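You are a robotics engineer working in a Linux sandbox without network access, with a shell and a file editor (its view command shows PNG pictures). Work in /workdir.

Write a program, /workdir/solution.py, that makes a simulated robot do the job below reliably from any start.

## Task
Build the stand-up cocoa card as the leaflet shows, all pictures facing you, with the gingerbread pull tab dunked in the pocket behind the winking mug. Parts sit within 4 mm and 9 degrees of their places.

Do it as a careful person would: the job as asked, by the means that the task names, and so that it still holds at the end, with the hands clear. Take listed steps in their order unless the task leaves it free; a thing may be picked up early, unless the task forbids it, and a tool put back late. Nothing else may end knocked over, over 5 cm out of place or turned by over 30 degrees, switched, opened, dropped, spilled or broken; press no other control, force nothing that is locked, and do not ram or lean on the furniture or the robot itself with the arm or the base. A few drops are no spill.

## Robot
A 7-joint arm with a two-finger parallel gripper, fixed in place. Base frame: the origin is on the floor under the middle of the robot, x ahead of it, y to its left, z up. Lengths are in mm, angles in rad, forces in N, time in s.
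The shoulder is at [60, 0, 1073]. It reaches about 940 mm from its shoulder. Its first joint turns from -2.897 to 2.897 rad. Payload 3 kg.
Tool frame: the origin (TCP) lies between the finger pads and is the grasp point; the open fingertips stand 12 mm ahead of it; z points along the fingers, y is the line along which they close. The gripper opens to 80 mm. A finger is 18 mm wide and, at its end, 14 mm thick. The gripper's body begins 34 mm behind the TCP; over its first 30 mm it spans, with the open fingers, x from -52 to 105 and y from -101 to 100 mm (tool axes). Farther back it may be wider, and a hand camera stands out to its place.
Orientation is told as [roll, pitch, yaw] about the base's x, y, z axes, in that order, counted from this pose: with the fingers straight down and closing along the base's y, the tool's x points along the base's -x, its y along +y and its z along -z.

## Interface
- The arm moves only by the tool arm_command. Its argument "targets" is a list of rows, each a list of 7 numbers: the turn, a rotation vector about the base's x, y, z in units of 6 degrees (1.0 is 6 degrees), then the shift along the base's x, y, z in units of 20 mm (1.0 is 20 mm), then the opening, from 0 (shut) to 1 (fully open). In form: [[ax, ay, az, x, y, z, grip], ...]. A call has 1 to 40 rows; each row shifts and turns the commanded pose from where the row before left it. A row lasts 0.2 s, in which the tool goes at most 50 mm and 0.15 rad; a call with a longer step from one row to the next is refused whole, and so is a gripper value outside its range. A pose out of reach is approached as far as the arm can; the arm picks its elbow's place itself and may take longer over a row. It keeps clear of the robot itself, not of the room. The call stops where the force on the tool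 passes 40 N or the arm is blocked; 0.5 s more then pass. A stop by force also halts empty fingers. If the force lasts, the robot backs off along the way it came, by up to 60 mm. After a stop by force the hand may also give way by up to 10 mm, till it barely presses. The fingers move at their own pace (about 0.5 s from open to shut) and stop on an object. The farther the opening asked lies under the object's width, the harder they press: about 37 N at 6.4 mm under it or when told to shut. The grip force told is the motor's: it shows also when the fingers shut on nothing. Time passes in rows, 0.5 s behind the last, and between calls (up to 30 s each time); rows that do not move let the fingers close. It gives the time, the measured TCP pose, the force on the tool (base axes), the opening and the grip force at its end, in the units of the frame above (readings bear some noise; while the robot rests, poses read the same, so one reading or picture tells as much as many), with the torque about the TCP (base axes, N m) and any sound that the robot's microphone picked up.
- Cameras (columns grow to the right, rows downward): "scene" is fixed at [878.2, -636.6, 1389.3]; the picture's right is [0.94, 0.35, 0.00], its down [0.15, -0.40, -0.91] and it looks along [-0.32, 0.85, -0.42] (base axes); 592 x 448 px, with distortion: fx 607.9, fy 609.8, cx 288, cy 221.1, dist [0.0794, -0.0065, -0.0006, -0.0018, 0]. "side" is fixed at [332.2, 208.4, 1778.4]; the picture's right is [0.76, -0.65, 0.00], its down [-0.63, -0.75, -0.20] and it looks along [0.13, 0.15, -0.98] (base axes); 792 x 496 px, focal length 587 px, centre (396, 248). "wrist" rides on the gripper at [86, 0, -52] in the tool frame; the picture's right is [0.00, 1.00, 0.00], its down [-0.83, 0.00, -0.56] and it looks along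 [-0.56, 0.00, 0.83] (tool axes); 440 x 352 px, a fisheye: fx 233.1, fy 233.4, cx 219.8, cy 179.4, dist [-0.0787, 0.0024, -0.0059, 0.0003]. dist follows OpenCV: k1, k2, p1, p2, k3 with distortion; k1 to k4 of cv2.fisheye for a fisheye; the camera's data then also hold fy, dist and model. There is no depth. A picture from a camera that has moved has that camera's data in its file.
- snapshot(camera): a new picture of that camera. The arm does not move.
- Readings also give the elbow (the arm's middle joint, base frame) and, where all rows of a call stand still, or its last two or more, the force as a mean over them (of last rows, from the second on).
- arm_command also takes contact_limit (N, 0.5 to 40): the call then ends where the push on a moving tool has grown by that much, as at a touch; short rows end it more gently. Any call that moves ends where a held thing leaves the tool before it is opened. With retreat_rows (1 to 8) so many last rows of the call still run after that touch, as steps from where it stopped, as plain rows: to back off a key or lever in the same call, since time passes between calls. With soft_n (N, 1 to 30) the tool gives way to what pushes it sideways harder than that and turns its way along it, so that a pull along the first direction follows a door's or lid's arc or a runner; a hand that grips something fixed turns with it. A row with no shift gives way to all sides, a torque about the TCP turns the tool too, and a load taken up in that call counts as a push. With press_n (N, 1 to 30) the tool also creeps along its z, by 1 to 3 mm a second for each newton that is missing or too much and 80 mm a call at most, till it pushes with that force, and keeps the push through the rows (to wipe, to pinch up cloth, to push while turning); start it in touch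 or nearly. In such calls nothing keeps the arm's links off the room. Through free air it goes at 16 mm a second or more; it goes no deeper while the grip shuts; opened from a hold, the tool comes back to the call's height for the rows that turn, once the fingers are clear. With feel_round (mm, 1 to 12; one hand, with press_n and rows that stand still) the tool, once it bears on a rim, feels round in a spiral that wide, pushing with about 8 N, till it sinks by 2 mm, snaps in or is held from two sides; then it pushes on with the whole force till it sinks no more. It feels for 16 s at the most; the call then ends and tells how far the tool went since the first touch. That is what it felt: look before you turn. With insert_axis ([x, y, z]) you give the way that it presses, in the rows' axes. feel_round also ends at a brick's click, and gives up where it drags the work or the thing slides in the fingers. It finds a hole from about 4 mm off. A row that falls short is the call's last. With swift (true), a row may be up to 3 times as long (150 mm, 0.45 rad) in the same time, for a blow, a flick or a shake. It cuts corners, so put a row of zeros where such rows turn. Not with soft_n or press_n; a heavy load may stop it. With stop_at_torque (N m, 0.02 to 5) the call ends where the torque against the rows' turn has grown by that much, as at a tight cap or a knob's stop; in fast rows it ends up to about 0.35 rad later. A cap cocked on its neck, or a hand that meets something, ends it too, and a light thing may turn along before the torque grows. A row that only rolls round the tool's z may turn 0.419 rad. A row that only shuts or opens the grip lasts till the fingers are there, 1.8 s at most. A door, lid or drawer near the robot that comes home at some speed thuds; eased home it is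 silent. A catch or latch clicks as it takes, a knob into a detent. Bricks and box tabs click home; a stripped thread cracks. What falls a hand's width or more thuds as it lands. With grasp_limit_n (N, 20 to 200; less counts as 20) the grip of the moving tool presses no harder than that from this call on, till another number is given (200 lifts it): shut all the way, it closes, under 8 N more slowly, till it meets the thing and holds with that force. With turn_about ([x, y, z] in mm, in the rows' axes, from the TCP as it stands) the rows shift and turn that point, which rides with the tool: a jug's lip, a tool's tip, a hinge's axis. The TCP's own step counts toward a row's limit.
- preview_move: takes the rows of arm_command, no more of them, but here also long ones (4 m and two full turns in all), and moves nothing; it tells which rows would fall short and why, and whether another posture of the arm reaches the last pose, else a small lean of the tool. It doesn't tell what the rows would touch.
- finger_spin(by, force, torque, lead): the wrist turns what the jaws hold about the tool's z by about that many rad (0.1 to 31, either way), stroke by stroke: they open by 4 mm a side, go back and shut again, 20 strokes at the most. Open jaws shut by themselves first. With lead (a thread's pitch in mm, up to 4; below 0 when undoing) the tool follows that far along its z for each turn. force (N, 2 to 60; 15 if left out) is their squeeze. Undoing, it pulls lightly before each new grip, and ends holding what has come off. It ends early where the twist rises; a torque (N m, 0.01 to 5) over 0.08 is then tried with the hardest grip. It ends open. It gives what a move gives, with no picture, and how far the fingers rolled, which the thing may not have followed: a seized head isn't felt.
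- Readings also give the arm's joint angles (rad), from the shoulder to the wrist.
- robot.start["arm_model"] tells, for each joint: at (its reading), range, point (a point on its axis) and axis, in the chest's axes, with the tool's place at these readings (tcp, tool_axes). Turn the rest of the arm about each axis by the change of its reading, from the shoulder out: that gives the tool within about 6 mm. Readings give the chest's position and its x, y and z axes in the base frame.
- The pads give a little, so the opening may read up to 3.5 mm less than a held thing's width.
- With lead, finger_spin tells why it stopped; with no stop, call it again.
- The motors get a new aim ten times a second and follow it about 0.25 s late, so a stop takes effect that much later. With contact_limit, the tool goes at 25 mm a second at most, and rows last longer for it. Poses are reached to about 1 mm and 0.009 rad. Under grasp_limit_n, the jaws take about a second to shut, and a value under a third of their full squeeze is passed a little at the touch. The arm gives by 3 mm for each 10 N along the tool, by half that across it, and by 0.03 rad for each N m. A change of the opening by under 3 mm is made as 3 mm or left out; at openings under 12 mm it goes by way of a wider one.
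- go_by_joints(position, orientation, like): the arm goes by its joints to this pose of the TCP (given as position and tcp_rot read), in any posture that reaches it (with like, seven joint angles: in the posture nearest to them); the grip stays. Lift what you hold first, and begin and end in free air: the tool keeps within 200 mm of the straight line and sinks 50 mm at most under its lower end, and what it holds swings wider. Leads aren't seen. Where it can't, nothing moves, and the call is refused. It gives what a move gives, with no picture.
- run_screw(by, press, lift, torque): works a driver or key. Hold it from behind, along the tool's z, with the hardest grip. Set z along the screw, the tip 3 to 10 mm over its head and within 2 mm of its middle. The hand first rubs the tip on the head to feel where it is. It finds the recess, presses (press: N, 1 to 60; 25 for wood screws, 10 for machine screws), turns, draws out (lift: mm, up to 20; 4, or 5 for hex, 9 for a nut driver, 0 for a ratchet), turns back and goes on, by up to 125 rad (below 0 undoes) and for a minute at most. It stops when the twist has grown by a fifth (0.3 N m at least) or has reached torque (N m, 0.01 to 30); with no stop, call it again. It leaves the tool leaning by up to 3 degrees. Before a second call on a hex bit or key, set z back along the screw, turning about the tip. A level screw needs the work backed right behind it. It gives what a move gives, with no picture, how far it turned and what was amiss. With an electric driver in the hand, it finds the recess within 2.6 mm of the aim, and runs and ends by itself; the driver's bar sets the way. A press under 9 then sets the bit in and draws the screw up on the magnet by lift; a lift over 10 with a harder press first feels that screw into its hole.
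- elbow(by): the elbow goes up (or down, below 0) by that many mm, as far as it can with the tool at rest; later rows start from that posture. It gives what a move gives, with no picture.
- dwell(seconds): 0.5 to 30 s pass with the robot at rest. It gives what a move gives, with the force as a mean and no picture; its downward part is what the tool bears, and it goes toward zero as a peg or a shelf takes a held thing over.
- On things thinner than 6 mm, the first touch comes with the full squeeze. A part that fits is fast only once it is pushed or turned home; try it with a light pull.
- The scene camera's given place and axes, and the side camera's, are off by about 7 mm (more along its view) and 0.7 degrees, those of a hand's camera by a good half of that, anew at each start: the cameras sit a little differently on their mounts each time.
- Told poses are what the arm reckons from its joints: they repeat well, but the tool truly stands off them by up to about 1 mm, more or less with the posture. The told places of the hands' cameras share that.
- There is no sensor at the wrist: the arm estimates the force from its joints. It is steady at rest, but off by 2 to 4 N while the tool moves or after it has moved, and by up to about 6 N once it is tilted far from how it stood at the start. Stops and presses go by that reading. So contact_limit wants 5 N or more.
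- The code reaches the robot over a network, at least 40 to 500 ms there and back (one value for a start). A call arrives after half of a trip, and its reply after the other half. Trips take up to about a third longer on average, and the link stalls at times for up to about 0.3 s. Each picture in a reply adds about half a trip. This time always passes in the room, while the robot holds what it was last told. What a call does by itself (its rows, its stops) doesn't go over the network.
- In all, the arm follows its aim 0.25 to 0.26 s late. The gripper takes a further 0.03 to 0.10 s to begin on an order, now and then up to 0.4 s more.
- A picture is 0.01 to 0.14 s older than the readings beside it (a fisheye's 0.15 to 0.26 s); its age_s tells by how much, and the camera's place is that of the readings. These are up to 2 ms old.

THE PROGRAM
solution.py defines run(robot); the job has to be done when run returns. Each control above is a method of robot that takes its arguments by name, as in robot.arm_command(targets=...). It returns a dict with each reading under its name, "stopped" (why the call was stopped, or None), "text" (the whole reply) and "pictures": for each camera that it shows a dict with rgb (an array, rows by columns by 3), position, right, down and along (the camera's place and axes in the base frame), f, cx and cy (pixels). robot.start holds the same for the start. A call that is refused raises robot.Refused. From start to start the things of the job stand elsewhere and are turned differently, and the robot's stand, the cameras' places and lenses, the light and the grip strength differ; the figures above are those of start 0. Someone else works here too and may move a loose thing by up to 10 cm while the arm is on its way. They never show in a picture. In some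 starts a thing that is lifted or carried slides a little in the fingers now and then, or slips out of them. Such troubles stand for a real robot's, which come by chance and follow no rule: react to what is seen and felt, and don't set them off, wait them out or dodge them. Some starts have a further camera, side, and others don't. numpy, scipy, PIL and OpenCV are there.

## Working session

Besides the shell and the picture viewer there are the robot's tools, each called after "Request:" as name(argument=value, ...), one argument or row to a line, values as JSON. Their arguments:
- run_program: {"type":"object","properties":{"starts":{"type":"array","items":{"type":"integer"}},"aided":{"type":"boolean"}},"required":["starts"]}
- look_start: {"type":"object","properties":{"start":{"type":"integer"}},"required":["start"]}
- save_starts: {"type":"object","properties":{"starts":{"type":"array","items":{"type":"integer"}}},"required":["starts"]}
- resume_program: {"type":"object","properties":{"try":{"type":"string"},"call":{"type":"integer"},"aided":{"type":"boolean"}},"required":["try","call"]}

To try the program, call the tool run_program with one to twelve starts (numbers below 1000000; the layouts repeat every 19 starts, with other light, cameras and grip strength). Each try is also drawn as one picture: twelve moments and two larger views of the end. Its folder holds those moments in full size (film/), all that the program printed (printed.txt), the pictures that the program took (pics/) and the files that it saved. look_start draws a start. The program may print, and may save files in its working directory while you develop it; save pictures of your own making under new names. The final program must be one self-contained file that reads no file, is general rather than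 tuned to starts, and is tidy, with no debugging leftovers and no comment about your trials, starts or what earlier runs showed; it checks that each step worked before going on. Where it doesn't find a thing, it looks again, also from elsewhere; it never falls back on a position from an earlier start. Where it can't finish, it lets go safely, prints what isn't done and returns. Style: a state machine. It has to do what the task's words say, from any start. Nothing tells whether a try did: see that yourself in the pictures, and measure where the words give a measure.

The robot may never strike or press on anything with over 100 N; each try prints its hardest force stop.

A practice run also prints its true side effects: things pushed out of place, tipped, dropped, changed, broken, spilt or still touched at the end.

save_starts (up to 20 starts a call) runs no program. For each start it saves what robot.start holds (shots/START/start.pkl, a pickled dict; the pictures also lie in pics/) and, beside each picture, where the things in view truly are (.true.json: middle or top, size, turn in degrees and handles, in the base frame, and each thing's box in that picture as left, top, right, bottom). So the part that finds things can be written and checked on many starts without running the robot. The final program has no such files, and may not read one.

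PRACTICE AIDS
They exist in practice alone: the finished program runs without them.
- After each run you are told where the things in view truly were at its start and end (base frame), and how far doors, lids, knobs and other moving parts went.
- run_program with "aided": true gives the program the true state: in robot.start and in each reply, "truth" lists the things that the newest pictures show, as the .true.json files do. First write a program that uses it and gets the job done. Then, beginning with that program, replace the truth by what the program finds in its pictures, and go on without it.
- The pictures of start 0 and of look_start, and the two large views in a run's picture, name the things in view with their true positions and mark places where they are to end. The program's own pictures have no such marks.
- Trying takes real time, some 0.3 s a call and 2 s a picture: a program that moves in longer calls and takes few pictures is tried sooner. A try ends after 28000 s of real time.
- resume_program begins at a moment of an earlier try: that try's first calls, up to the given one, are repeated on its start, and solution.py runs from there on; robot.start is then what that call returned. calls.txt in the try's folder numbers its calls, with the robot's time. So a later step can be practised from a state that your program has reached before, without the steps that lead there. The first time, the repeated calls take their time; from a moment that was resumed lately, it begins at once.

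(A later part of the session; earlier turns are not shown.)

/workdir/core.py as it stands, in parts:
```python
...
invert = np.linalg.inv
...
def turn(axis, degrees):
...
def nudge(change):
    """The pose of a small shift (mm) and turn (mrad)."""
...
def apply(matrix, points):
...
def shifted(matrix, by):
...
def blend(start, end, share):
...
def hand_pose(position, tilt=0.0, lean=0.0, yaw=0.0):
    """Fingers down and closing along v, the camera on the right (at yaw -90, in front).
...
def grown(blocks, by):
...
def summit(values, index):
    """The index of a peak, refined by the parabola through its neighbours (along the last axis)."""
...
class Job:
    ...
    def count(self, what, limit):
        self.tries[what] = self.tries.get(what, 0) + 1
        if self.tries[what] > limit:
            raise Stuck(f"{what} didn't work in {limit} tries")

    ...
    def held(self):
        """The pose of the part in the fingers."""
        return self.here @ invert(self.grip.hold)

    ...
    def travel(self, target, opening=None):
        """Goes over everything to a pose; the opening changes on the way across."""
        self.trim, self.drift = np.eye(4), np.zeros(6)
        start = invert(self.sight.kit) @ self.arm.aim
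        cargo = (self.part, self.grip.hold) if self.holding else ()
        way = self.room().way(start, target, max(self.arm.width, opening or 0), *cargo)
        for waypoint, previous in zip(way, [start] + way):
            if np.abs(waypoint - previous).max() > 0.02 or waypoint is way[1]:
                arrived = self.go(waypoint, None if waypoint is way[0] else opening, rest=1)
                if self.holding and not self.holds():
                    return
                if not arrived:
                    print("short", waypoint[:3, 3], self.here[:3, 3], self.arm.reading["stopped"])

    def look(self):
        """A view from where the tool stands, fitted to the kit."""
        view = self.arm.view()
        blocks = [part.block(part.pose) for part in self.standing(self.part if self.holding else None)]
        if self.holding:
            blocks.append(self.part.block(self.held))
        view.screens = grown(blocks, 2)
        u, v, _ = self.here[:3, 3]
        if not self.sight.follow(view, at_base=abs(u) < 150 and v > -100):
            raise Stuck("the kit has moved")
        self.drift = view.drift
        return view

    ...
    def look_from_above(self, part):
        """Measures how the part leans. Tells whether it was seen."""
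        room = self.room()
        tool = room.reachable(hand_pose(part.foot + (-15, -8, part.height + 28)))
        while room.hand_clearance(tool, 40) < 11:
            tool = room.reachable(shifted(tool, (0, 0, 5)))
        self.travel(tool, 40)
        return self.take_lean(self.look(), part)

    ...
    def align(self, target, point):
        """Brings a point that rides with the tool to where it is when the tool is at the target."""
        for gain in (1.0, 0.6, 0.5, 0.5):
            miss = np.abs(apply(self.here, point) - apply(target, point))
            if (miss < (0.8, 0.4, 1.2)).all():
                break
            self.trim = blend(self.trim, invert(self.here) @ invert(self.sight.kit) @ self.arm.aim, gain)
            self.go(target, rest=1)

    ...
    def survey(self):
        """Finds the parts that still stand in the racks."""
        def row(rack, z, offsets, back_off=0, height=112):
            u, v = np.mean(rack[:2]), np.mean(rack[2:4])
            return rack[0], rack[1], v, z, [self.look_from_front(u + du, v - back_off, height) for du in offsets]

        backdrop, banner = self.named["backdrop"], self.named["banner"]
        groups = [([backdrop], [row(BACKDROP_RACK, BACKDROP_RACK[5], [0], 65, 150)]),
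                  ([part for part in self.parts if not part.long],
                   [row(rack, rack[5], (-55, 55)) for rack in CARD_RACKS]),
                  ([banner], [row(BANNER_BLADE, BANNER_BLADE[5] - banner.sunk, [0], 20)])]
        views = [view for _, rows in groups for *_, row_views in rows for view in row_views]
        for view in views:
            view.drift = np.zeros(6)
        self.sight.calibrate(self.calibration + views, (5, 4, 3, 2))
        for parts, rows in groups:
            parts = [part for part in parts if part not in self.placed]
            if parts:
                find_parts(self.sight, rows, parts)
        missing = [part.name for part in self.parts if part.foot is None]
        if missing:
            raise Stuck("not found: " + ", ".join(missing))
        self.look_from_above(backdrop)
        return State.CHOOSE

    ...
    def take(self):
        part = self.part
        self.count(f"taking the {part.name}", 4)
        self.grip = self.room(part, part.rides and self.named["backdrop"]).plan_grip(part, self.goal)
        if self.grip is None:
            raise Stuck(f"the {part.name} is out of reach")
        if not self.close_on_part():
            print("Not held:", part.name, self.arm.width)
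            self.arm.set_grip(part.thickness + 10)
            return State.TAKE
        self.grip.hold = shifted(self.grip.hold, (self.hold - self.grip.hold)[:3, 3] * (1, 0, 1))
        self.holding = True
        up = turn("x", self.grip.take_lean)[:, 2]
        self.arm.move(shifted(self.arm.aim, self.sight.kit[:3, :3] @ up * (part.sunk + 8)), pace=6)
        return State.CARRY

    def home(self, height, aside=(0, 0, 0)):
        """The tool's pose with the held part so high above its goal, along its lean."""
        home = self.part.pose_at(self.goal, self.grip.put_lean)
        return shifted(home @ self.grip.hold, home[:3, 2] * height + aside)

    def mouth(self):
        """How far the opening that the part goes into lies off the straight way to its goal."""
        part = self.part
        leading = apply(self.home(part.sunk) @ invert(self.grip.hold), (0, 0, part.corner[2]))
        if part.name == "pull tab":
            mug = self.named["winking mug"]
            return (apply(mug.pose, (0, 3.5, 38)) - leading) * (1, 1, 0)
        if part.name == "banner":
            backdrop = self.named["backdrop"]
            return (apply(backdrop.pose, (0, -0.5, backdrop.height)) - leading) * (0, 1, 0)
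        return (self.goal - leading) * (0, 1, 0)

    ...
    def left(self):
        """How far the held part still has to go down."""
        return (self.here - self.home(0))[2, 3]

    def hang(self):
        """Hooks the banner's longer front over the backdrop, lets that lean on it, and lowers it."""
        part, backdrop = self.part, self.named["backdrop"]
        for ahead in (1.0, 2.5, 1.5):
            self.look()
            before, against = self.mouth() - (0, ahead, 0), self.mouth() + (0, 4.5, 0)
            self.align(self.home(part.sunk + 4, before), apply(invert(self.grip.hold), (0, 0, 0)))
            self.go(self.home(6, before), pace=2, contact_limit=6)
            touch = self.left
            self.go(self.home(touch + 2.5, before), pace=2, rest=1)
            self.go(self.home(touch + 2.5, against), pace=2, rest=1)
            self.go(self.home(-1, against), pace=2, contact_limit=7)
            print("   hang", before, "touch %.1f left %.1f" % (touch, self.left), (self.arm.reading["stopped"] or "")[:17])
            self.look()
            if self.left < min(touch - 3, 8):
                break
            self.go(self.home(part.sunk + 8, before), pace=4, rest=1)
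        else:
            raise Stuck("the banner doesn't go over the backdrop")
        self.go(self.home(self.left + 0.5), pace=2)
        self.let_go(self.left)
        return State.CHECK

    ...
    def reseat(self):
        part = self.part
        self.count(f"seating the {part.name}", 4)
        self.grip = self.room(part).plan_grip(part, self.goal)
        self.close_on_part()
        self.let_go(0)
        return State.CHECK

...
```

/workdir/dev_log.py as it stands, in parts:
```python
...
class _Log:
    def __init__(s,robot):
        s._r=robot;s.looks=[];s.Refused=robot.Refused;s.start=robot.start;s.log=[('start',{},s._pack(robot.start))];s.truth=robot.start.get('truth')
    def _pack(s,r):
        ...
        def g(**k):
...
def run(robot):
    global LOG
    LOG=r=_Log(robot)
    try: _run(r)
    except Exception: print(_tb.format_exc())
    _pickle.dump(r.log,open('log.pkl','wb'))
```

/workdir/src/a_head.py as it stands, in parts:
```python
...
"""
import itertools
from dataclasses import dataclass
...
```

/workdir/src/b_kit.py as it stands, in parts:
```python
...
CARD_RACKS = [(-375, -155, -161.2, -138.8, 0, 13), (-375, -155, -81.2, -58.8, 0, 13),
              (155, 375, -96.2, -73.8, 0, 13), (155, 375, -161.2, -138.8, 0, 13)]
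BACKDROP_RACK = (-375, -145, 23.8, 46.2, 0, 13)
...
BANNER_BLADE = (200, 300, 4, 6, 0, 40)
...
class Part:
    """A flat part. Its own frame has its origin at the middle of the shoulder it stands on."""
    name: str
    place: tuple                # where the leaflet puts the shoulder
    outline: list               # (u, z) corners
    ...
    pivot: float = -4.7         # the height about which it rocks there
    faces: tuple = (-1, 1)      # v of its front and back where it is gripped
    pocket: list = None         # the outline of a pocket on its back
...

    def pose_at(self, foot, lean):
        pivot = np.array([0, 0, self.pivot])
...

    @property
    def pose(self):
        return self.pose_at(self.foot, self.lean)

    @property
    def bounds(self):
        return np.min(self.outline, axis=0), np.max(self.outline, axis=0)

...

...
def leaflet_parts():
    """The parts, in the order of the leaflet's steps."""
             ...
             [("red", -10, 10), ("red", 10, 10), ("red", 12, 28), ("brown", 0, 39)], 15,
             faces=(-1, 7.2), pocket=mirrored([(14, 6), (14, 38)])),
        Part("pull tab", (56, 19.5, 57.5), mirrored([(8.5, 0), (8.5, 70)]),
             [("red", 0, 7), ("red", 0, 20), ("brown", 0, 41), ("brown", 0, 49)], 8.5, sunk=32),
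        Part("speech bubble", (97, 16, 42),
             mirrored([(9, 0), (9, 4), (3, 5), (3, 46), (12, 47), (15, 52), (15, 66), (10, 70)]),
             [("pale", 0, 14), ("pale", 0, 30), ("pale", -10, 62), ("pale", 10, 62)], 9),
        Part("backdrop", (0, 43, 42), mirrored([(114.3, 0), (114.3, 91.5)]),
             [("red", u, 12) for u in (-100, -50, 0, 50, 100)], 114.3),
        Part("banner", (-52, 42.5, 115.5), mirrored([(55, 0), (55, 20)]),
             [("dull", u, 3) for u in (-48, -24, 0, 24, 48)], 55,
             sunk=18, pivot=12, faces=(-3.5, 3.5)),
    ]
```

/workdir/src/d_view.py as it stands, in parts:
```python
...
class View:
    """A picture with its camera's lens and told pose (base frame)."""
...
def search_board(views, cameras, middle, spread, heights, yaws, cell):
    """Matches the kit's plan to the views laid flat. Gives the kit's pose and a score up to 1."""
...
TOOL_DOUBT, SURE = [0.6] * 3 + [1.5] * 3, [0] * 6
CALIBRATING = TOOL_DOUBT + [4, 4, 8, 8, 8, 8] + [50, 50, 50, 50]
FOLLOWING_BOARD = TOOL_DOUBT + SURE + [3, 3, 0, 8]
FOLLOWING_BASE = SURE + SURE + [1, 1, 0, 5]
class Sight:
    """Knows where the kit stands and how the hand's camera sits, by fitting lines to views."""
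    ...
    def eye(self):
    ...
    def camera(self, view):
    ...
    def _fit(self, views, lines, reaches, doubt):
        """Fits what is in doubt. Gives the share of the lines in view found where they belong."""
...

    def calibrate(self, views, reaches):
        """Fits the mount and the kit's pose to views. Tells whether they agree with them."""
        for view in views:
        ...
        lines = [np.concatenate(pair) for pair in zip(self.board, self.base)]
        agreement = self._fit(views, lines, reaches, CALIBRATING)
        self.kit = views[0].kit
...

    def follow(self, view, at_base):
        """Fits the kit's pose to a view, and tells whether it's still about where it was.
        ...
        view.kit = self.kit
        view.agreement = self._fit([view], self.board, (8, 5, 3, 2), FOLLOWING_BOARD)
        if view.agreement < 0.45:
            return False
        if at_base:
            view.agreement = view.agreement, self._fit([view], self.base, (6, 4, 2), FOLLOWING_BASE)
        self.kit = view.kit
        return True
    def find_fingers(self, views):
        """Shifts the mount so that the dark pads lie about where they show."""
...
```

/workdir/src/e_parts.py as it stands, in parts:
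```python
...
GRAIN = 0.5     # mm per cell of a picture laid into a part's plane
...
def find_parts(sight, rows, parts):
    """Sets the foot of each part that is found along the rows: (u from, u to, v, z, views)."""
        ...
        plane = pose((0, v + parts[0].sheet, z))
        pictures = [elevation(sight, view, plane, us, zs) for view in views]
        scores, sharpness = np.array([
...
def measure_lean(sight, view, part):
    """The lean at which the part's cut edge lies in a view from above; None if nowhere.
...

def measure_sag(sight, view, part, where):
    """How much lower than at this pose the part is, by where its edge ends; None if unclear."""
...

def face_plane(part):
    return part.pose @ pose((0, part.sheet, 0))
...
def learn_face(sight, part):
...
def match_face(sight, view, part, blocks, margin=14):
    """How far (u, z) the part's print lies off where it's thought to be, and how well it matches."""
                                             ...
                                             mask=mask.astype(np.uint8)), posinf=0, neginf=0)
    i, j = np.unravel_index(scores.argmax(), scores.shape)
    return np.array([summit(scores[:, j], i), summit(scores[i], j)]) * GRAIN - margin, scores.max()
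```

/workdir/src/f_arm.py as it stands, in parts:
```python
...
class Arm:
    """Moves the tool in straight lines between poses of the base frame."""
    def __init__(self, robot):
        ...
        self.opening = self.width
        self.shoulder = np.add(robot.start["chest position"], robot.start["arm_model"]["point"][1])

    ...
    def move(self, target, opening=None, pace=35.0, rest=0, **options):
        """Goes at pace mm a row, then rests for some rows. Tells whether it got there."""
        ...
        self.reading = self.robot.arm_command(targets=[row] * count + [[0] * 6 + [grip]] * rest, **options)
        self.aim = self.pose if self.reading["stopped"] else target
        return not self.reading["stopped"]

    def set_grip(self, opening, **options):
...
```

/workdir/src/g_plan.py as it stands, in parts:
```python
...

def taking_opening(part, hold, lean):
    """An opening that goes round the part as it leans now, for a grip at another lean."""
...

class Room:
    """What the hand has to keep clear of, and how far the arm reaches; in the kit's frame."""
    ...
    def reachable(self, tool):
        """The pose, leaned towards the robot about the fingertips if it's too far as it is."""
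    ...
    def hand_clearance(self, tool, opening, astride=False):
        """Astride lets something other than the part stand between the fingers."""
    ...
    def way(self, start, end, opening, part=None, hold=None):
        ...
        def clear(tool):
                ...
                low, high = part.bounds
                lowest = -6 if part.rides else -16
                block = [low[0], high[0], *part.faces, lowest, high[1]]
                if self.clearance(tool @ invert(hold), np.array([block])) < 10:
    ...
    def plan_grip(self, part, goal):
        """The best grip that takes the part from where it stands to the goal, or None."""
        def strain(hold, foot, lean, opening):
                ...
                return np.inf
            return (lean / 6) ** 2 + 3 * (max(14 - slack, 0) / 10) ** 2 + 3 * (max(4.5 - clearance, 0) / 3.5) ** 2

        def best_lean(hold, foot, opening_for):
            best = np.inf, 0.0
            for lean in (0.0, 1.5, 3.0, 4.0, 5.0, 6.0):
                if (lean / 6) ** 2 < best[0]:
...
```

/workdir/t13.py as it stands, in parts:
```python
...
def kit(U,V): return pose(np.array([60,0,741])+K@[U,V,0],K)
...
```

```bash
cd /workdir && python3 - <<'E'
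p='src/b_kit.py';s=open(p).read()
s=s.replace('''    faces: tuple = (-1, 1) ''','''    most_lean: float = 5.0      # the most that it may be leaned there without jamming
    host: str = None            # the part that holds it, if the base doesn't
    faces: tuple = (-1, 1) ''')
s=s.replace('''faces=(-1, 7.2), pocket''','''most_lean=2.0, faces=(-1, 7.2), pocket''')
s=s.replace('''("brown", 0, 49)], 8.5, sunk=32),''','''("brown", 0, 49)], 8.5,
             sunk=32, host="winking mug"),''')
s=s.replace('''Part("banner", (-52, 42.5, 115.5)''','''Part("banner", (-52, 43.4, 115.5)''')
s=s.replace('''sunk=18, pivot=12, faces=(-3.5, 3.5)),''','''sunk=18, pivot=12, most_lean=6.0, host="backdrop", faces=(-3.5, 3.5)),''')
a=s.index('    @property\n    def corner');b=s.index('    @property\n    def long')
s=s[:a]+'''    @property
    def lowest(self):
        """The z of its lowest edge."""
        return 0.0 if self.rides else -9.5

'''+s[b:]
open(p,'w').write(s)

p='src/e_parts.py';s=open(p).read()
a=s.index('def measure_sag');b=s.index('def face_plane')
s=s[:a]+s[b:]
s=s.replace('''    i, j = np.unravel_index(scores.argmax(), scores.shape)
''','''    i, j = np.unravel_index(scores.argmax(), scores.shape)
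    if part.long:
        i, j = edge, scores[edge].argmax()
        return np.array([0, summit(scores[i], j) * GRAIN - margin]), scores[i, j]
''')
open(p,'w').write(s)

p='src/f_arm.py';s=open(p).read()
s=s.replace('''        self.aim = self.pose if self.reading["stopped"] else target
        return not self.reading["stopped"]
''','''        astray = not options and np.linalg.norm((self.pose - target)[:3, 3]) > 3
        self.aim = self.pose if self.reading["stopped"] or astray else target
        return not self.reading["stopped"]

    def feel_in(self, way):
        """Presses lightly along a way and feels round for an opening."""
        self.move(self.aim, rest=2, press_n=4, feel_round=3, insert_axis=np.asarray(way).tolist())
        self.aim = self.pose
''')
open(p,'w').write(s)

p='src/g_plan.py';s=open(p).read()
a=s.index('def taking_opening');b=s.index('class Room')
s=s[:a]+'''def taking_opening(part, lean):
    """An opening that goes round the part however it rocks, for a grip at this lean."""
    return part.thickness + 7 + 2 * (part.height - part.pivot) * np.radians(6 + abs(lean))


'''+s[b:]
s=s.replace("taking_opening(part, hold, lean)","taking_opening(part, lean)")
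s=s.replace("(lean / 6) ** 2","(lean / 4) ** 2")
s=s.replace("for lean in (0.0, 1.5, 3.0, 4.0, 5.0, 6.0):","for lean in np.arange(part.most_lean + 0.1):")
s=s.replace('''                lowest = -6 if part.rides else -16
                block = [low[0], high[0], *part.faces, lowest, high[1]]''','''                block = [low[0], high[0], *part.faces, part.lowest - 6.5, high[1]]''')
open(p,'w').write(s)

p='src/d_view.py';s=open(p).read()
s=s.replace('''FOLLOWING_BOARD = ''','''FINDING_AGAIN = TOOL_DOUBT + SURE + [50, 50, 5, 50]
FOLLOWING_BOARD = ''')
s=s.replace('''    def calibrate(self, views, reaches):
        """Fits the mount and the kit's pose to views. Tells whether they agree with them."""''','''    def fit_kit(self, views, reaches, doubt):
        """Fits the kit's pose, and the mount if in doubt, to views. Tells whether they agree."""''')
s=s.replace("self._fit(views, lines, reaches, CALIBRATING)","self._fit(views, lines, reaches, doubt)")
s=s.replace('''        view.agreement = self._fit([view], self.board, (8, 5, 3, 2), FOLLOWING_BOARD)
        if view.agreement < 0.45:
            return False
        if at_base:
            view.agreement = view.agreement, self._fit([view], self.base, (6, 4, 2), FOLLOWING_BASE)
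''','''        if self._fit([view], self.board, (8, 5, 3, 2), FOLLOWING_BOARD) < 0.45:
            return False
        if at_base:
            self._fit([view], self.base, (6, 4, 2), FOLLOWING_BASE)
''')
open(p,'w').write(s)
E
cat > src/h_job.py <<'E'
# --------------------------------------------------------------------------------------------
# The job
# --------------------------------------------------------------------------------------------

class State(Enum):
    LOCATE = auto()     # find the kit
    SURVEY = auto()     # find the parts in their racks
    CHOOSE = auto()     # go on to the leaflet's next step
    TAKE = auto()       # draw the part out of where it stands
    CARRY = auto()      # bring it over its place
    PUT = auto()        # feel it into its slot or pocket
    HANG = auto()       # hang the banner on the backdrop
    CHECK = auto()      # see whether the part sits
    SEARCH = auto()     # look for a part that isn't where it should be
    GIVE_UP = auto()    # leave the part and go on without it
    INSPECT = auto()    # look the whole card over
    DONE = auto()


class Stuck(Exception):
    """The step can't be done."""


class Astray(Exception):
    """The kit isn't where it was thought to be."""


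class Slipped(Exception):
    """The part has left the fingers."""


class Job:
    def __init__(self, robot):
        self.arm = Arm(robot)
        self.sight = Sight(invert(self.arm.pose) @ View(robot.start["pictures"]["wrist"]).told)
        self.overviews = []         # the views from above that the kit was found in
        self.parts = leaflet_parts()
        self.named = {part.name: part for part in self.parts}
        self.backdrop = self.named["backdrop"]
        self.placed = []
        self.undone = {}            # why parts were given up, by their names
        self.part = self.goal = self.grip = None
        self.holding = False
        self.drift = np.zeros(6)    # how the tool truly stands off its told pose
        self.trim = np.eye(4)       # what an aim needs on top for the tool truly to get there
        self.tries = Counter()

    def attempt(self, what, limit):
        """Counts a try at something. Gives the number of tries before it."""
        self.tries[what] += 1
        if self.tries[what] > limit:
            raise Stuck(f"{what} didn't work in {limit} tries")
        return self.tries[what] - 1

    # ---- what is where -------------------------------------------------------------------

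    @property
    def here(self):
        return invert(self.sight.kit) @ self.arm.pose @ nudge(self.drift)

    @property
    def held(self):
        """The pose of the part in the fingers."""
        return self.here @ invert(self.grip.hold)

    @property
    def waiting(self):
        return [part for part in self.parts if part not in self.placed and part.name not in self.undone]

    def standing(self, *without):
        without += (self.part,) * self.holding
        return [part for part in self.parts if part.foot is not None and part not in without]

    def room(self, *without):
        return Room(self.arm, self.sight.kit, self.standing(*without))

    def holds(self, part):
        return abs(self.arm.width - part.thickness + 0.4) < 1.3

    def home(self, height, aside=(0, 0, 0)):
        """The tool's pose with the held part so high above its goal, along its lean."""
        home = self.part.pose_at(self.goal, self.grip.put_lean)
        return shifted(home @ self.grip.hold, home[:3, 2] * height + aside)

    @property
    def left(self):
        """How far the held part still has to go down."""
        return (self.here - self.home(0))[2, 3]

    def mouth(self):
        """How far the opening that the part goes into lies off the straight way to its goal."""
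        part, host = self.part, self.named.get(self.part.host)
        leading = apply(self.home(part.sunk) @ invert(self.grip.hold), (0, 0, part.lowest))
        if host is None:
            return (self.goal - leading - (0, 0.3, 0)) * (0, 1, 0)
        if part.rides:
            return (apply(host.pose, (0, 0, host.height)) - leading) * (0, 1, 0)
        return (apply(host.pose, (0, 3.5, host.pocket[1][1])) - leading) * (1, 1, 0)

    # ---- moving --------------------------------------------------------------------------

    def go(self, target, opening=None, **options):
        """Goes straight to a pose. Tells whether nothing stopped the tool."""
        arrived = self.arm.move(self.sight.kit @ target @ self.trim, opening, **options)
        if self.holding and not self.holds(self.part):
            raise Slipped
        return arrived

    def shift(self, by, **options):
        aim = invert(self.sight.kit) @ self.arm.aim @ invert(self.trim)
        return self.go(shifted(aim, by), **options)

    def travel(self, target, opening=None):
        """Goes over everything to a pose; the opening changes on the way across."""
        self.trim, self.drift = np.eye(4), np.zeros(6)
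        start = invert(self.sight.kit) @ self.arm.aim
        cargo = (self.part, self.grip.hold) if self.holding else ()
        way = self.room().way(start, target, max(self.arm.width, opening or 0), *cargo)
        for waypoint, previous in zip(way, [start] + way):
            if np.abs(waypoint - previous).max() > 0.02 or waypoint is way[1]:
                if not self.go(waypoint, None if waypoint is way[0] else opening, rest=1):
                    raise Astray

    def align(self, target, point=(0, 0, 0)):
        """Brings a point that rides with the tool to where it is when the tool is at the target."""
        for gain in (1.0, 0.6, 0.5, 0.5):
            miss = np.abs(apply(self.here, point) - apply(target, point))
            if (miss < (0.8, 0.4, 1.2)).all():
                break
            self.trim = blend(self.trim, invert(self.here) @ invert(self.sight.kit) @ self.arm.aim, gain)
            self.go(target, rest=1)

    def straddle(self, part, grip):
        """Lowers the open fingers round a standing part. Tells whether they met nothing."""
        tool = part.pose_at(part.foot, grip.take_lean) @ grip.hold
        hover = shifted(tool, turn("x", grip.take_lean)[:, 2] * (part.height - grip.hold[2, 3] + 22))
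        self.travel(hover, taking_opening(part, grip.take_lean))
        self.note_lean(self.look(), part)
        self.align(hover)
        if not self.go(tool, pace=4, contact_limit=7):
            self.go(hover, pace=6)
            return False
        self.align(tool)
        return True

    def withdraw(self, part, grip):
        """Opens the fingers and lifts them clear of a standing part."""
        self.holding = False
        self.arm.set_grip(max(self.arm.opening, part.thickness + 9))
        self.shift((0, 0, part.height - grip.hold[2, 3] + 26), pace=8)

    def steady(self, part, lean):
        """Brings a standing part to a lean, with the fingers loosely round it."""
        room = self.room(part)
        grip = room.plan_grip(part, part.foot)
        if grip is None or not self.straddle(part, grip):
            return
        tool = room.reachable(pose((part.pose_at(part.foot, lean) @ grip.hold)[:3, 3], self.here[:3, :3]))
        self.go(tool, pace=3, rest=1)
        self.align(tool)
        askew = abs(np.arcsin(tool[2, 1]) + np.radians(lean))
        self.arm.set_grip(part.thickness + 1.5 + 17 * askew)
        part.lean = lean
        self.withdraw(part, grip)

    def let_go(self, lean):
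        """Leaves the held part at its goal, at this lean."""
        part, grip = self.part, self.grip
        self.holding = False
        part.foot, part.lean = self.goal.copy(), lean
        back = (part.pose @ grip.hold - self.home(0))[1, 3]
        if abs(back) > 0.5:
            self.arm.set_grip(part.thickness + 3.5)
            self.shift((0, back + np.sign(back), 0), pace=2, rest=1)
        self.withdraw(part, grip)

    # ---- looking -------------------------------------------------------------------------

    def look(self):
        """A view from where the tool stands, fitted to the kit."""
        blocks = [part.block(part.pose) for part in self.standing()]
        if self.holding:
            blocks.append(self.part.block(self.held))
        view = self.arm.view()
        view.screens = grown(blocks, 2)
        u, v, _ = self.here[:3, 3]
        if not self.sight.follow(view, at_base=abs(u) < 150 and v > -100):
            raise Astray
        self.drift = view.drift
        return view

    def look_from_front(self, u, v, z):
        room = self.room()
        tool = room.reachable(hand_pose((u, v - 15, z), lean=15, yaw=-90))
        while room.hand_clearance(tool, 80) < 11:
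            tool = room.reachable(shifted(tool, (0, -3, 5)))
        self.travel(tool, 80)
        return self.look()

    def look_from_above(self, part):
        """Measures how the part leans. Tells whether it was seen."""
        room = self.room()
        tool = room.reachable(hand_pose(part.foot + (-15, -8, part.height + 28)))
        while room.hand_clearance(tool, 40) < 11:
            tool = room.reachable(shifted(tool, (0, 0, 5)))
        self.travel(tool, 40)
        return self.note_lean(self.look(), part)

    def note_lean(self, view, part):
        lean = None if part.rides else measure_lean(self.sight, view, part)
        if lean is not None:
            part.lean = lean
        if part.face is None:
            learn_face(self.sight, part)
        return lean is not None

    def misfit(self, view, part):
        """How far the part's print is off its place in a view from the front; None if not seen."""
        blocks = [other.block(other.pose) for other in self.standing(part)]
        (du, dz), score = match_face(self.sight, view, part, blocks)
        return np.hypot(du + part.foot[0] - part.place[0], dz) if score > 0.55 else None

    def sits(self, part):
        """Looks whether the part sits at its place: from the front, and if in doubt from elsewhere."""
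        for u, z in ((0, 0), (-25, 15), (25, 30)):
            view = self.look_from_front(*part.foot + (u, 0, z + part.height / 2 + 65))
            misfit = self.misfit(view, part)
            if misfit is not None and misfit < 3:
                return True
            self.look_from_above(self.named[part.host] if part.rides else part)
        return False

    # ---- states --------------------------------------------------------------------------

    def locate(self):
        """Finds the kit roughly in wide views, then well from above."""
        sight, arm, first = self.sight, self.arm, not self.overviews
        before = self.attempt("finding the kit", 8)
        if before:
            up = shifted(arm.aim, (0, 0, max(arm.robot.start["position"][2] - arm.aim[2, 3], 0)))
            arm.move(up, pace=10)
            arm.move(pose(arm.shoulder) @ pose(rotation=turn("z", 12 * (-1) ** before))
                     @ pose(-arm.shoulder) @ up, rest=1)
        views = [arm.view(camera) for camera in arm.robot.start["pictures"]]
        sight.kit, _ = search_board(views, [view.told for view in views], (400, 0), 900,
                                    np.arange(600, 901, 20), np.arange(-180, 180, 5), 10)
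        self.trim, self.drift, views = np.eye(4), np.zeros(6), []
        for position, yaw in (((-190, -70, 230), -90), ((190, -90, 230), -90), ((-40, -70, 230), 0)):
            self.go(hand_pose(position, yaw=yaw), None if self.holding else 80 if yaw else 22, rest=1)
            views.append(arm.view())
        if first:
            sight.find_fingers(views)
        yaw = np.degrees(np.arctan2(sight.kit[1, 0], sight.kit[0, 0]))
        sight.kit, _ = search_board(views, [view.told @ nudge(sight.mount_error) for view in views],
                                    sight.kit[:2, 3], 60, sight.kit[2, 3] + np.arange(-60, 61, 5),
                                    yaw + np.arange(-6, 6.1, 1.5), 4)
        if not sight.fit_kit(views, (6, 4, 3, 2), CALIBRATING if first else FINDING_AGAIN):
            return State.LOCATE
        self.overviews = views
        return State.CARRY if self.holding else State.SURVEY

    def survey(self):
        """Finds the parts that still stand in the racks."""
        def row(rack, z, offsets, back_off=0, height=112):
            u, v = np.mean(rack[:2]) + aside, np.mean(rack[2:4])
            return rack[0], rack[1], v, z, [self.look_from_front(u + du, v - back_off, height + abs(aside))
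                                            for du in offsets]

        banner = self.named["banner"]
        for aside in (0, 20, -20):
            groups = [([self.backdrop], [row(BACKDROP_RACK, BACKDROP_RACK[5], [0], 65, 150)]),
                      ([part for part in self.parts if not part.long],
                       [row(rack, rack[5], (-55, 55)) for rack in CARD_RACKS]),
                      ([banner], [row(BANNER_BLADE, BANNER_BLADE[5] - banner.sunk, [0], 20)])]
            views = [view for _, rows in groups for *_, row_views in rows for view in row_views]
            for view in views:
                view.drift = np.zeros(6)
            if not self.placed:
                self.sight.fit_kit(self.overviews + views, (5, 4, 3, 2), CALIBRATING)
            for parts, rows in groups:
                find_parts(self.sight, rows, [part for part in parts if part in self.waiting])
            if all(part.foot is not None for part in self.waiting):
                break
        if self.backdrop in self.waiting and self.backdrop.foot is not None:
            self.steady(self.backdrop, -5.0)    # leaning back, it is out of the hand's way
        return State.CHOOSE

    def choose(self):
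        if not self.waiting:
            return State.INSPECT
        self.part = self.waiting[0]
        self.goal = np.array(self.part.place, float)
        if self.part.host in self.undone:
            raise Stuck(f"the {self.part.host} is missing")
        return State.SEARCH if self.part.foot is None else State.TAKE

    def take(self):
        part, host = self.part, self.named.get(self.part.host)
        self.attempt(f"taking the {part.name}", 6)
        grip = self.grip = self.room(part, part.rides and host).plan_grip(part, self.goal)
        if grip is None:
            raise Stuck("it is out of reach")
        if not self.straddle(part, grip):
            return State.SEARCH
        self.arm.set_grip(0, grasp_limit_n=20 if part.thickness > 2 else 200)
        if not self.holds(part):
            self.withdraw(part, grip)
            return State.SEARCH
        gripped = part.pose_at(part.foot, grip.take_lean)
        grip.hold = shifted(grip.hold, (invert(gripped) @ self.here - grip.hold)[:3, 3] * (1, 0, 1))
        self.holding = True
        if self.shift(gripped[:3, 2] * (part.sunk + 8), pace=2.5, contact_limit=8):
            return State.CARRY
        self.go(gripped @ grip.hold, pace=2, contact_limit=8)
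        self.withdraw(part, grip)
        part.most_lean = max(grip.take_lean - 1, min(part.most_lean, 2))
        return State.TAKE

    def carry(self):
        self.travel(self.home(self.part.sunk + 9, self.mouth()))
        return State.HANG if self.part.rides else State.PUT

    def put(self):
        part, grip = self.part, self.grip
        before = self.attempt(f"putting in the {part.name}", 6)
        self.look()
        aside = self.mouth() + ((0, 0, 0), (0, 0, 0), (0, -1.5, 0), (0, 1.5, 0), (2, 0, 0), (-2, 0, 0))[before]
        over = self.home(part.sunk + 9, aside)
        self.align(over, apply(invert(grip.hold), (0, 0, part.lowest)))
        self.go(self.home(-2, aside), pace=1.5, contact_limit=5)
        touch = self.left
        if touch > 0.4 * part.sunk:
            self.arm.feel_in(-(self.sight.kit @ self.held)[:3, 2])
        if self.left < max(0.65 * part.sunk, touch - 6):
            self.let_go(4.0 if part is self.backdrop else 0.0)
            return State.CHECK
        self.go(shifted(self.here, (0, 0, part.sunk + 9 - self.left)), pace=3, rest=1)
        if part.host is None:
            # It may have slid in the fingers; a touch beside the slot tells how low it hangs.
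            beside = aside - (0, 6, 0)
            self.go(self.home(part.sunk + 9, beside), rest=1)
            self.go(self.home(part.sunk - 5, beside), pace=1.5, contact_limit=5)
            grip.hold = shifted(grip.hold, (0, 0, self.left - part.sunk))
            self.go(self.home(part.sunk + 9, beside), pace=3)
        self.go(self.home(part.sunk + 9, self.mouth()), rest=1)
        return State.PUT

    def hang(self):
        """Hooks the banner's longer front over the backdrop, lets that lean on it, and lowers it."""
        part = self.part
        before = self.attempt("hanging the banner", 6)
        self.look()
        ahead, against = self.mouth() - (0, (1.5, 3, 4.5)[before % 3], 0), self.mouth() + (0, 4, 0)
        self.align(self.home(part.sunk + 9, ahead), apply(invert(self.grip.hold), (0, 0, 0)))
        self.go(self.home(9, ahead), pace=1.5, contact_limit=5)
        touch = self.left
        self.go(self.home(touch + 2.5, ahead), pace=2, rest=1)
        self.go(self.home(touch + 2.5, against), pace=2, rest=1)
        self.go(self.home(-1, against), pace=1.5, contact_limit=6)
        if self.left > max(6.5, touch - 7):
            self.go(self.home(part.sunk + 9, against), pace=4, rest=1)
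            self.lean_backdrop_again()
            return State.HANG
        upright = self.home(self.left + 0.5)
        self.go(upright, pace=1.5, rest=1)
        self.align(upright)
        part.foot, self.backdrop.lean = self.goal.copy(), 0.0
        self.withdraw(part, self.grip)
        return State.CHECK

    def lean_backdrop_again(self):
        """Draws the backdrop's top forward with the held banner, and goes back over it."""
        behind, ahead = (0, 17, 0), (0, 0, 0)
        for height, aside in ((27, behind), (14, behind), (14, ahead), (27, ahead)):
            self.go(self.home(height, aside), pace=3, contact_limit=6)
        self.backdrop.lean = 6.0
        self.go(self.home(27, self.mouth()), rest=1)

    def check(self):
        part = self.part
        self.arm.set_grip(24)
        self.note_lean(self.look(), part)
        if not self.sits(part):
            self.attempt(f"seating the {part.name}", 4)
            return State.SEARCH
        wanted = 5.0 if part is self.backdrop else 0.0
        for _ in range(3):
            if part.host or abs(np.radians(part.lean - wanted)) * part.height < 6:
                break
            self.steady(part, wanted)
            self.look_from_above(part)
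        self.placed.append(part)
        return State.CHOOSE

    def search(self):
        raise Stuck("it is lost")

    def give_up(self):
        """Lays a held part down on the free middle of the board."""
        if self.holding:
            self.travel(pose((0, -130, 40)) @ self.grip.hold)
            self.shift((0, 0, -45), pace=2, contact_limit=5)
            self.withdraw(self.part, self.grip)
            self.part.foot = None
        return State.CHOOSE if self.part else State.DONE

    def inspect(self):
        """Sets the backdrop upright and looks whether every part still sits."""
        self.part = None
        for _ in range(4):
            if self.backdrop not in self.placed:
                break
            self.look_from_above(self.backdrop)
            if abs(self.backdrop.lean) < 2:
                break
            self.steady(self.backdrop, 0.0)
        views = [self.look_from_front(u, -10, 150) for u in (-70, 0, 70)]
        for part in self.placed:
            view = min(views, key=lambda view: abs(self.sight.camera(view)[0, 3] - part.foot[0]))
            misfit = self.misfit(view, part)
            if (misfit is None or misfit > 3) and not self.sits(part):
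                self.undone[part.name] = "it wasn't seen to sit at its place"
        return State.DONE

    def step(self, state):
        """Does what a state asks, and gives the next one."""
        try:
            return getattr(self, state.name.lower())()
        except Astray:
            return State.LOCATE
        except Slipped:
            self.holding, self.part.foot = False, None
            return State.SEARCH
        except Stuck as reason:
            if state is State.LOCATE or self.part is None:
                self.undone.update({part.name: reason for part in self.waiting})
                return State.DONE
            self.undone[self.part.name] = reason
            return State.GIVE_UP

    def run(self):
        state = State.LOCATE
        while state is not State.DONE:
            state = self.step(state)
        self.leave()
        for name, reason in self.undone.items():
            print(f"Not done: the {name} ({reason}).")

    def leave(self):
        self.travel(hand_pose((0, -170, 230)), 40)


def run(robot):
    Job(robot).run()
E
sed -i 's/^import itertools$/import itertools\nfrom collections import Counter/' src/a_head.py
cat > dev_trace.py <<'E'
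_TR=open('trace.txt','w');_pr=print
def print(*a):
    _pr(*a,file=_TR,flush=True)
    if a and str(a[0]).startswith(('Not','LOST','Trace','!')): _pr(*a)
_K=turn('z',-45)
def _true(job):
    out={}
    T=LOG.truth or []
    if 'O' not in LOG.__dict__:
        S=LOG.start.get('truth')
        if not S: return out
        ref={'gingerbread man cutout':(289.5,-150),'gingerbread girl cutout':(184.6,-150),'speech bubble cutout':(289.5,-85),'folded greeting banner':(249.7,5),'snowflake cup cutout':(-200.6,-150),'dotted mug cutout':(-338.9,-70),'cream topped mug cutout':(-188.5,-70),'marshmallow cup cutout':(-331,-150)}
        LOG.O=np.mean([np.array(t['centre'][:2]+[741])-_K@[*ref[t['name']],0] for t in S if t['name'] in ref],axis=0)
    return [(t['name'],(np.array(t['centre'])-LOG.O)@_K,t['yaw']+45,t['tilt'],np.array(t['foot_top_z'])-741,apply(invert(job.sight.kit),t['centre'])) for t in T]
def _wrap():
    look=Job.look
    def l(self):
        try: v=look(self)
        except Astray: print('! look astray',len(LOG.log)-1,LOG.agr[-1:]);raise
        p=self.part;s=''
        if p is not None and (self.holding or p.foot is not None):
            P=self.held if self.holding else p.pose
            lo,hi=p.bounds;c=apply(P,((lo[0]+hi[0])/2,0,(hi[1]+(0 if p.rides else -9.5))/2))
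            key=p.name.replace('left ','').replace('right ','')
            m=sorted([t for t in _true(self) if key in t[0]],key=lambda t:np.linalg.norm(t[1]-c))
            if m: s='%s true-est %s yaw %.0f tilt %.0f'%('HELD' if self.holding else 'stand',np.round(m[0][5]-c,1),m[0][2],m[0][3])
        LOG.looks.append((len(LOG.log)-1,v.kit,v.drift,self.sight.mount_error,p and p.name,self.holding and self.grip.hold.copy()))
        print('  #%d t%.0f'%(len(LOG.log)-1,self.arm.reading['t']),np.array(LOG.agr[-2:]),np.round(self.here[:3,3],1),s);LOG.agr.clear()
        return v
    Job.look=l
    def after(cls,n,fmt):
        f=getattr(cls,n)
        def w(self,*a,**k):
            r=f(self,*a,**k);t=fmt(self,r,*a,**k)
            if t: print(t)
            return r
        setattr(cls,n,w)
    after(Sight,'_fit',lambda s,r,*a:LOG.agr.append(r))
    after(Job,'note_lean',lambda s,r,v,p:'     lean %s %s'%(p.name,'%.1f'%p.lean if r else None))
    after(Job,'steady',lambda s,r,p,l:'   steady %s %s'%(p.name,l))
    after(Job,'go',lambda s,r,t,o=None,**k:(s.holding and k.get('contact_limit') and s.goal is not None and abs(s.here[0,3])<130) and '     push left %.1f %s at %s'%(s.left,'' if r else 'STOP',np.round(apply(s.held,(0,0,s.part.lowest))-s.goal,1)[:2]) or (not r and not s.holding and '! stopped #%d %s'%(len(LOG.log)-1,s.arm.reading['stopped'][:90])))
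    after(Arm,'feel_in',lambda s,r,w:'     feel left %.1f %s'%(LOG.job.left,(s.reading['stopped'] or 'None')[17:70]))
    mf=match_face
    def m(S,v,p,b,**k):
        r=mf(S,v,p,b,**k);print('     face',p.name,r[0],'%.2f'%r[1]);return r
    globals()['match_face']=m
    step=Job.step
    def st(self,s):
        LOG.job=self
        r=step(self,s);g=self.grip
        if s is State.TAKE and g: print('TOOK',self.part.name,np.round(g.hold[:3,3],1),'tilt %.0f'%np.degrees(np.arctan2(g.hold[2,0],g.hold[0,0])),g.take_lean,g.put_lean,'w',self.arm.width,self.arm.reading['finger_force'])
        if s is State.SURVEY: print([round(float(p.foot[0]),1) for p in self.parts if p.foot is not None],self.sight.mount_error)
        if r.name in('SEARCH','GIVE_UP','LOCATE') or r is s or s.name=='SEARCH': print('! #%d'%(len(LOG.log)-1),self.part and self.part.name,s.name,'->',r.name,np.round(self.here[:3,3]))
        return r
    Job.step=st
    leave=Job.leave
    def lv(self):
        leave(self)
        if LOG.start.get('truth'):
            self.arm.view('scene')
            B=([t[1]*(1,1,0) for t in _true(self) if 'base' in t[0]]+[0])[0]
            for t in _true(self): print('END %-16s'%t[0][:16],np.round(t[1]-B,1),*t[2:5])
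    Job.leave=lv
_wrap()
E
python3 - <<'E'
p='/workdir/dev_log.py';s=open(p).read()
s=s.replace("s.looks=[];","s.looks=[];s.agr=[];")
s=s.replace("    _pickle.dump(r.log","    S=r.job.sight;_pickle.dump((S.kit,S.mount,S.mount_error,r.looks),open('cal.pkl','wb'))\n    _pickle.dump(r.log")
open(p,'w').write(s)
E
python3 build.py dev_trace.py dev_log.py; cat t13.py
```

```text
from rp import *
import sys
class A(Arm):
    def __init__(s): s.shoulder=np.array([60,0,1073.])
W=[(289.5,-150,13),(184.5,-85,13),(184.6,-150,13),(-200,-150,13),(-330,-150,13),(237,-150,13),(340,-85,13),(-185,-70,13),(-335,-70,13),(-258.5,-70,13),(237,-85,13),(289.5,-85,13),(-260,35,13),(250,5,22)]
def setup():
    parts=leaflet_parts()
    for p,w in zip(parts,W): p.foot=np.array(w,float)
    parts[12].lean=4;parts[9].lean=-3;parts[10].lean=3
    return parts
def kit(U,V): return pose(np.array([60,0,741])+K@[U,V,0],K)
if __name__=='__main__':
  for U,V in eval(sys.argv[1]):
    print('==',U,V);parts=setup()
    for p in parts:
        t=time.time();R=Room(A(),kit(U,V),[q for q in parts if q is not p]);goal=np.array(p.place,float)
        g=R.plan_grip(p,goal)
        if g is None: print('%-18s NONE %.1fs'%(p.name,time.time()-t))
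        else:
            a,b=p.pose_at(p.foot,g.take_lean)@g.hold,p.pose_at(goal,g.put_lean)@g.hold
            w=R.way(shifted(a,(0,0,p.sunk+8)),shifted(b,(0,0,p.sunk+8)),2,p,g.hold)
            print('%-18s u %6.1f depth %4.1f tilt %3.0f leans %.1f %.1f clear %4.1f %4.1f slack %3.0f %3.0f  H %.0f %.1fs'%(p.name,g.hold[0,3],p.height-g.hold[2,3]+12,np.degrees(np.arcsin(g.hold[0,2])),g.take_lean,g.put_lean,R.hand_clearance(a,taking_opening(p,g.hold,g.take_lean),p.rides),R.hand_clearance(b,p.thickness+8,p.rides),R.slack(a),R.slack(b),w[0][2,3],time.time()-t))
        p.foot=goal;p.lean=0
```

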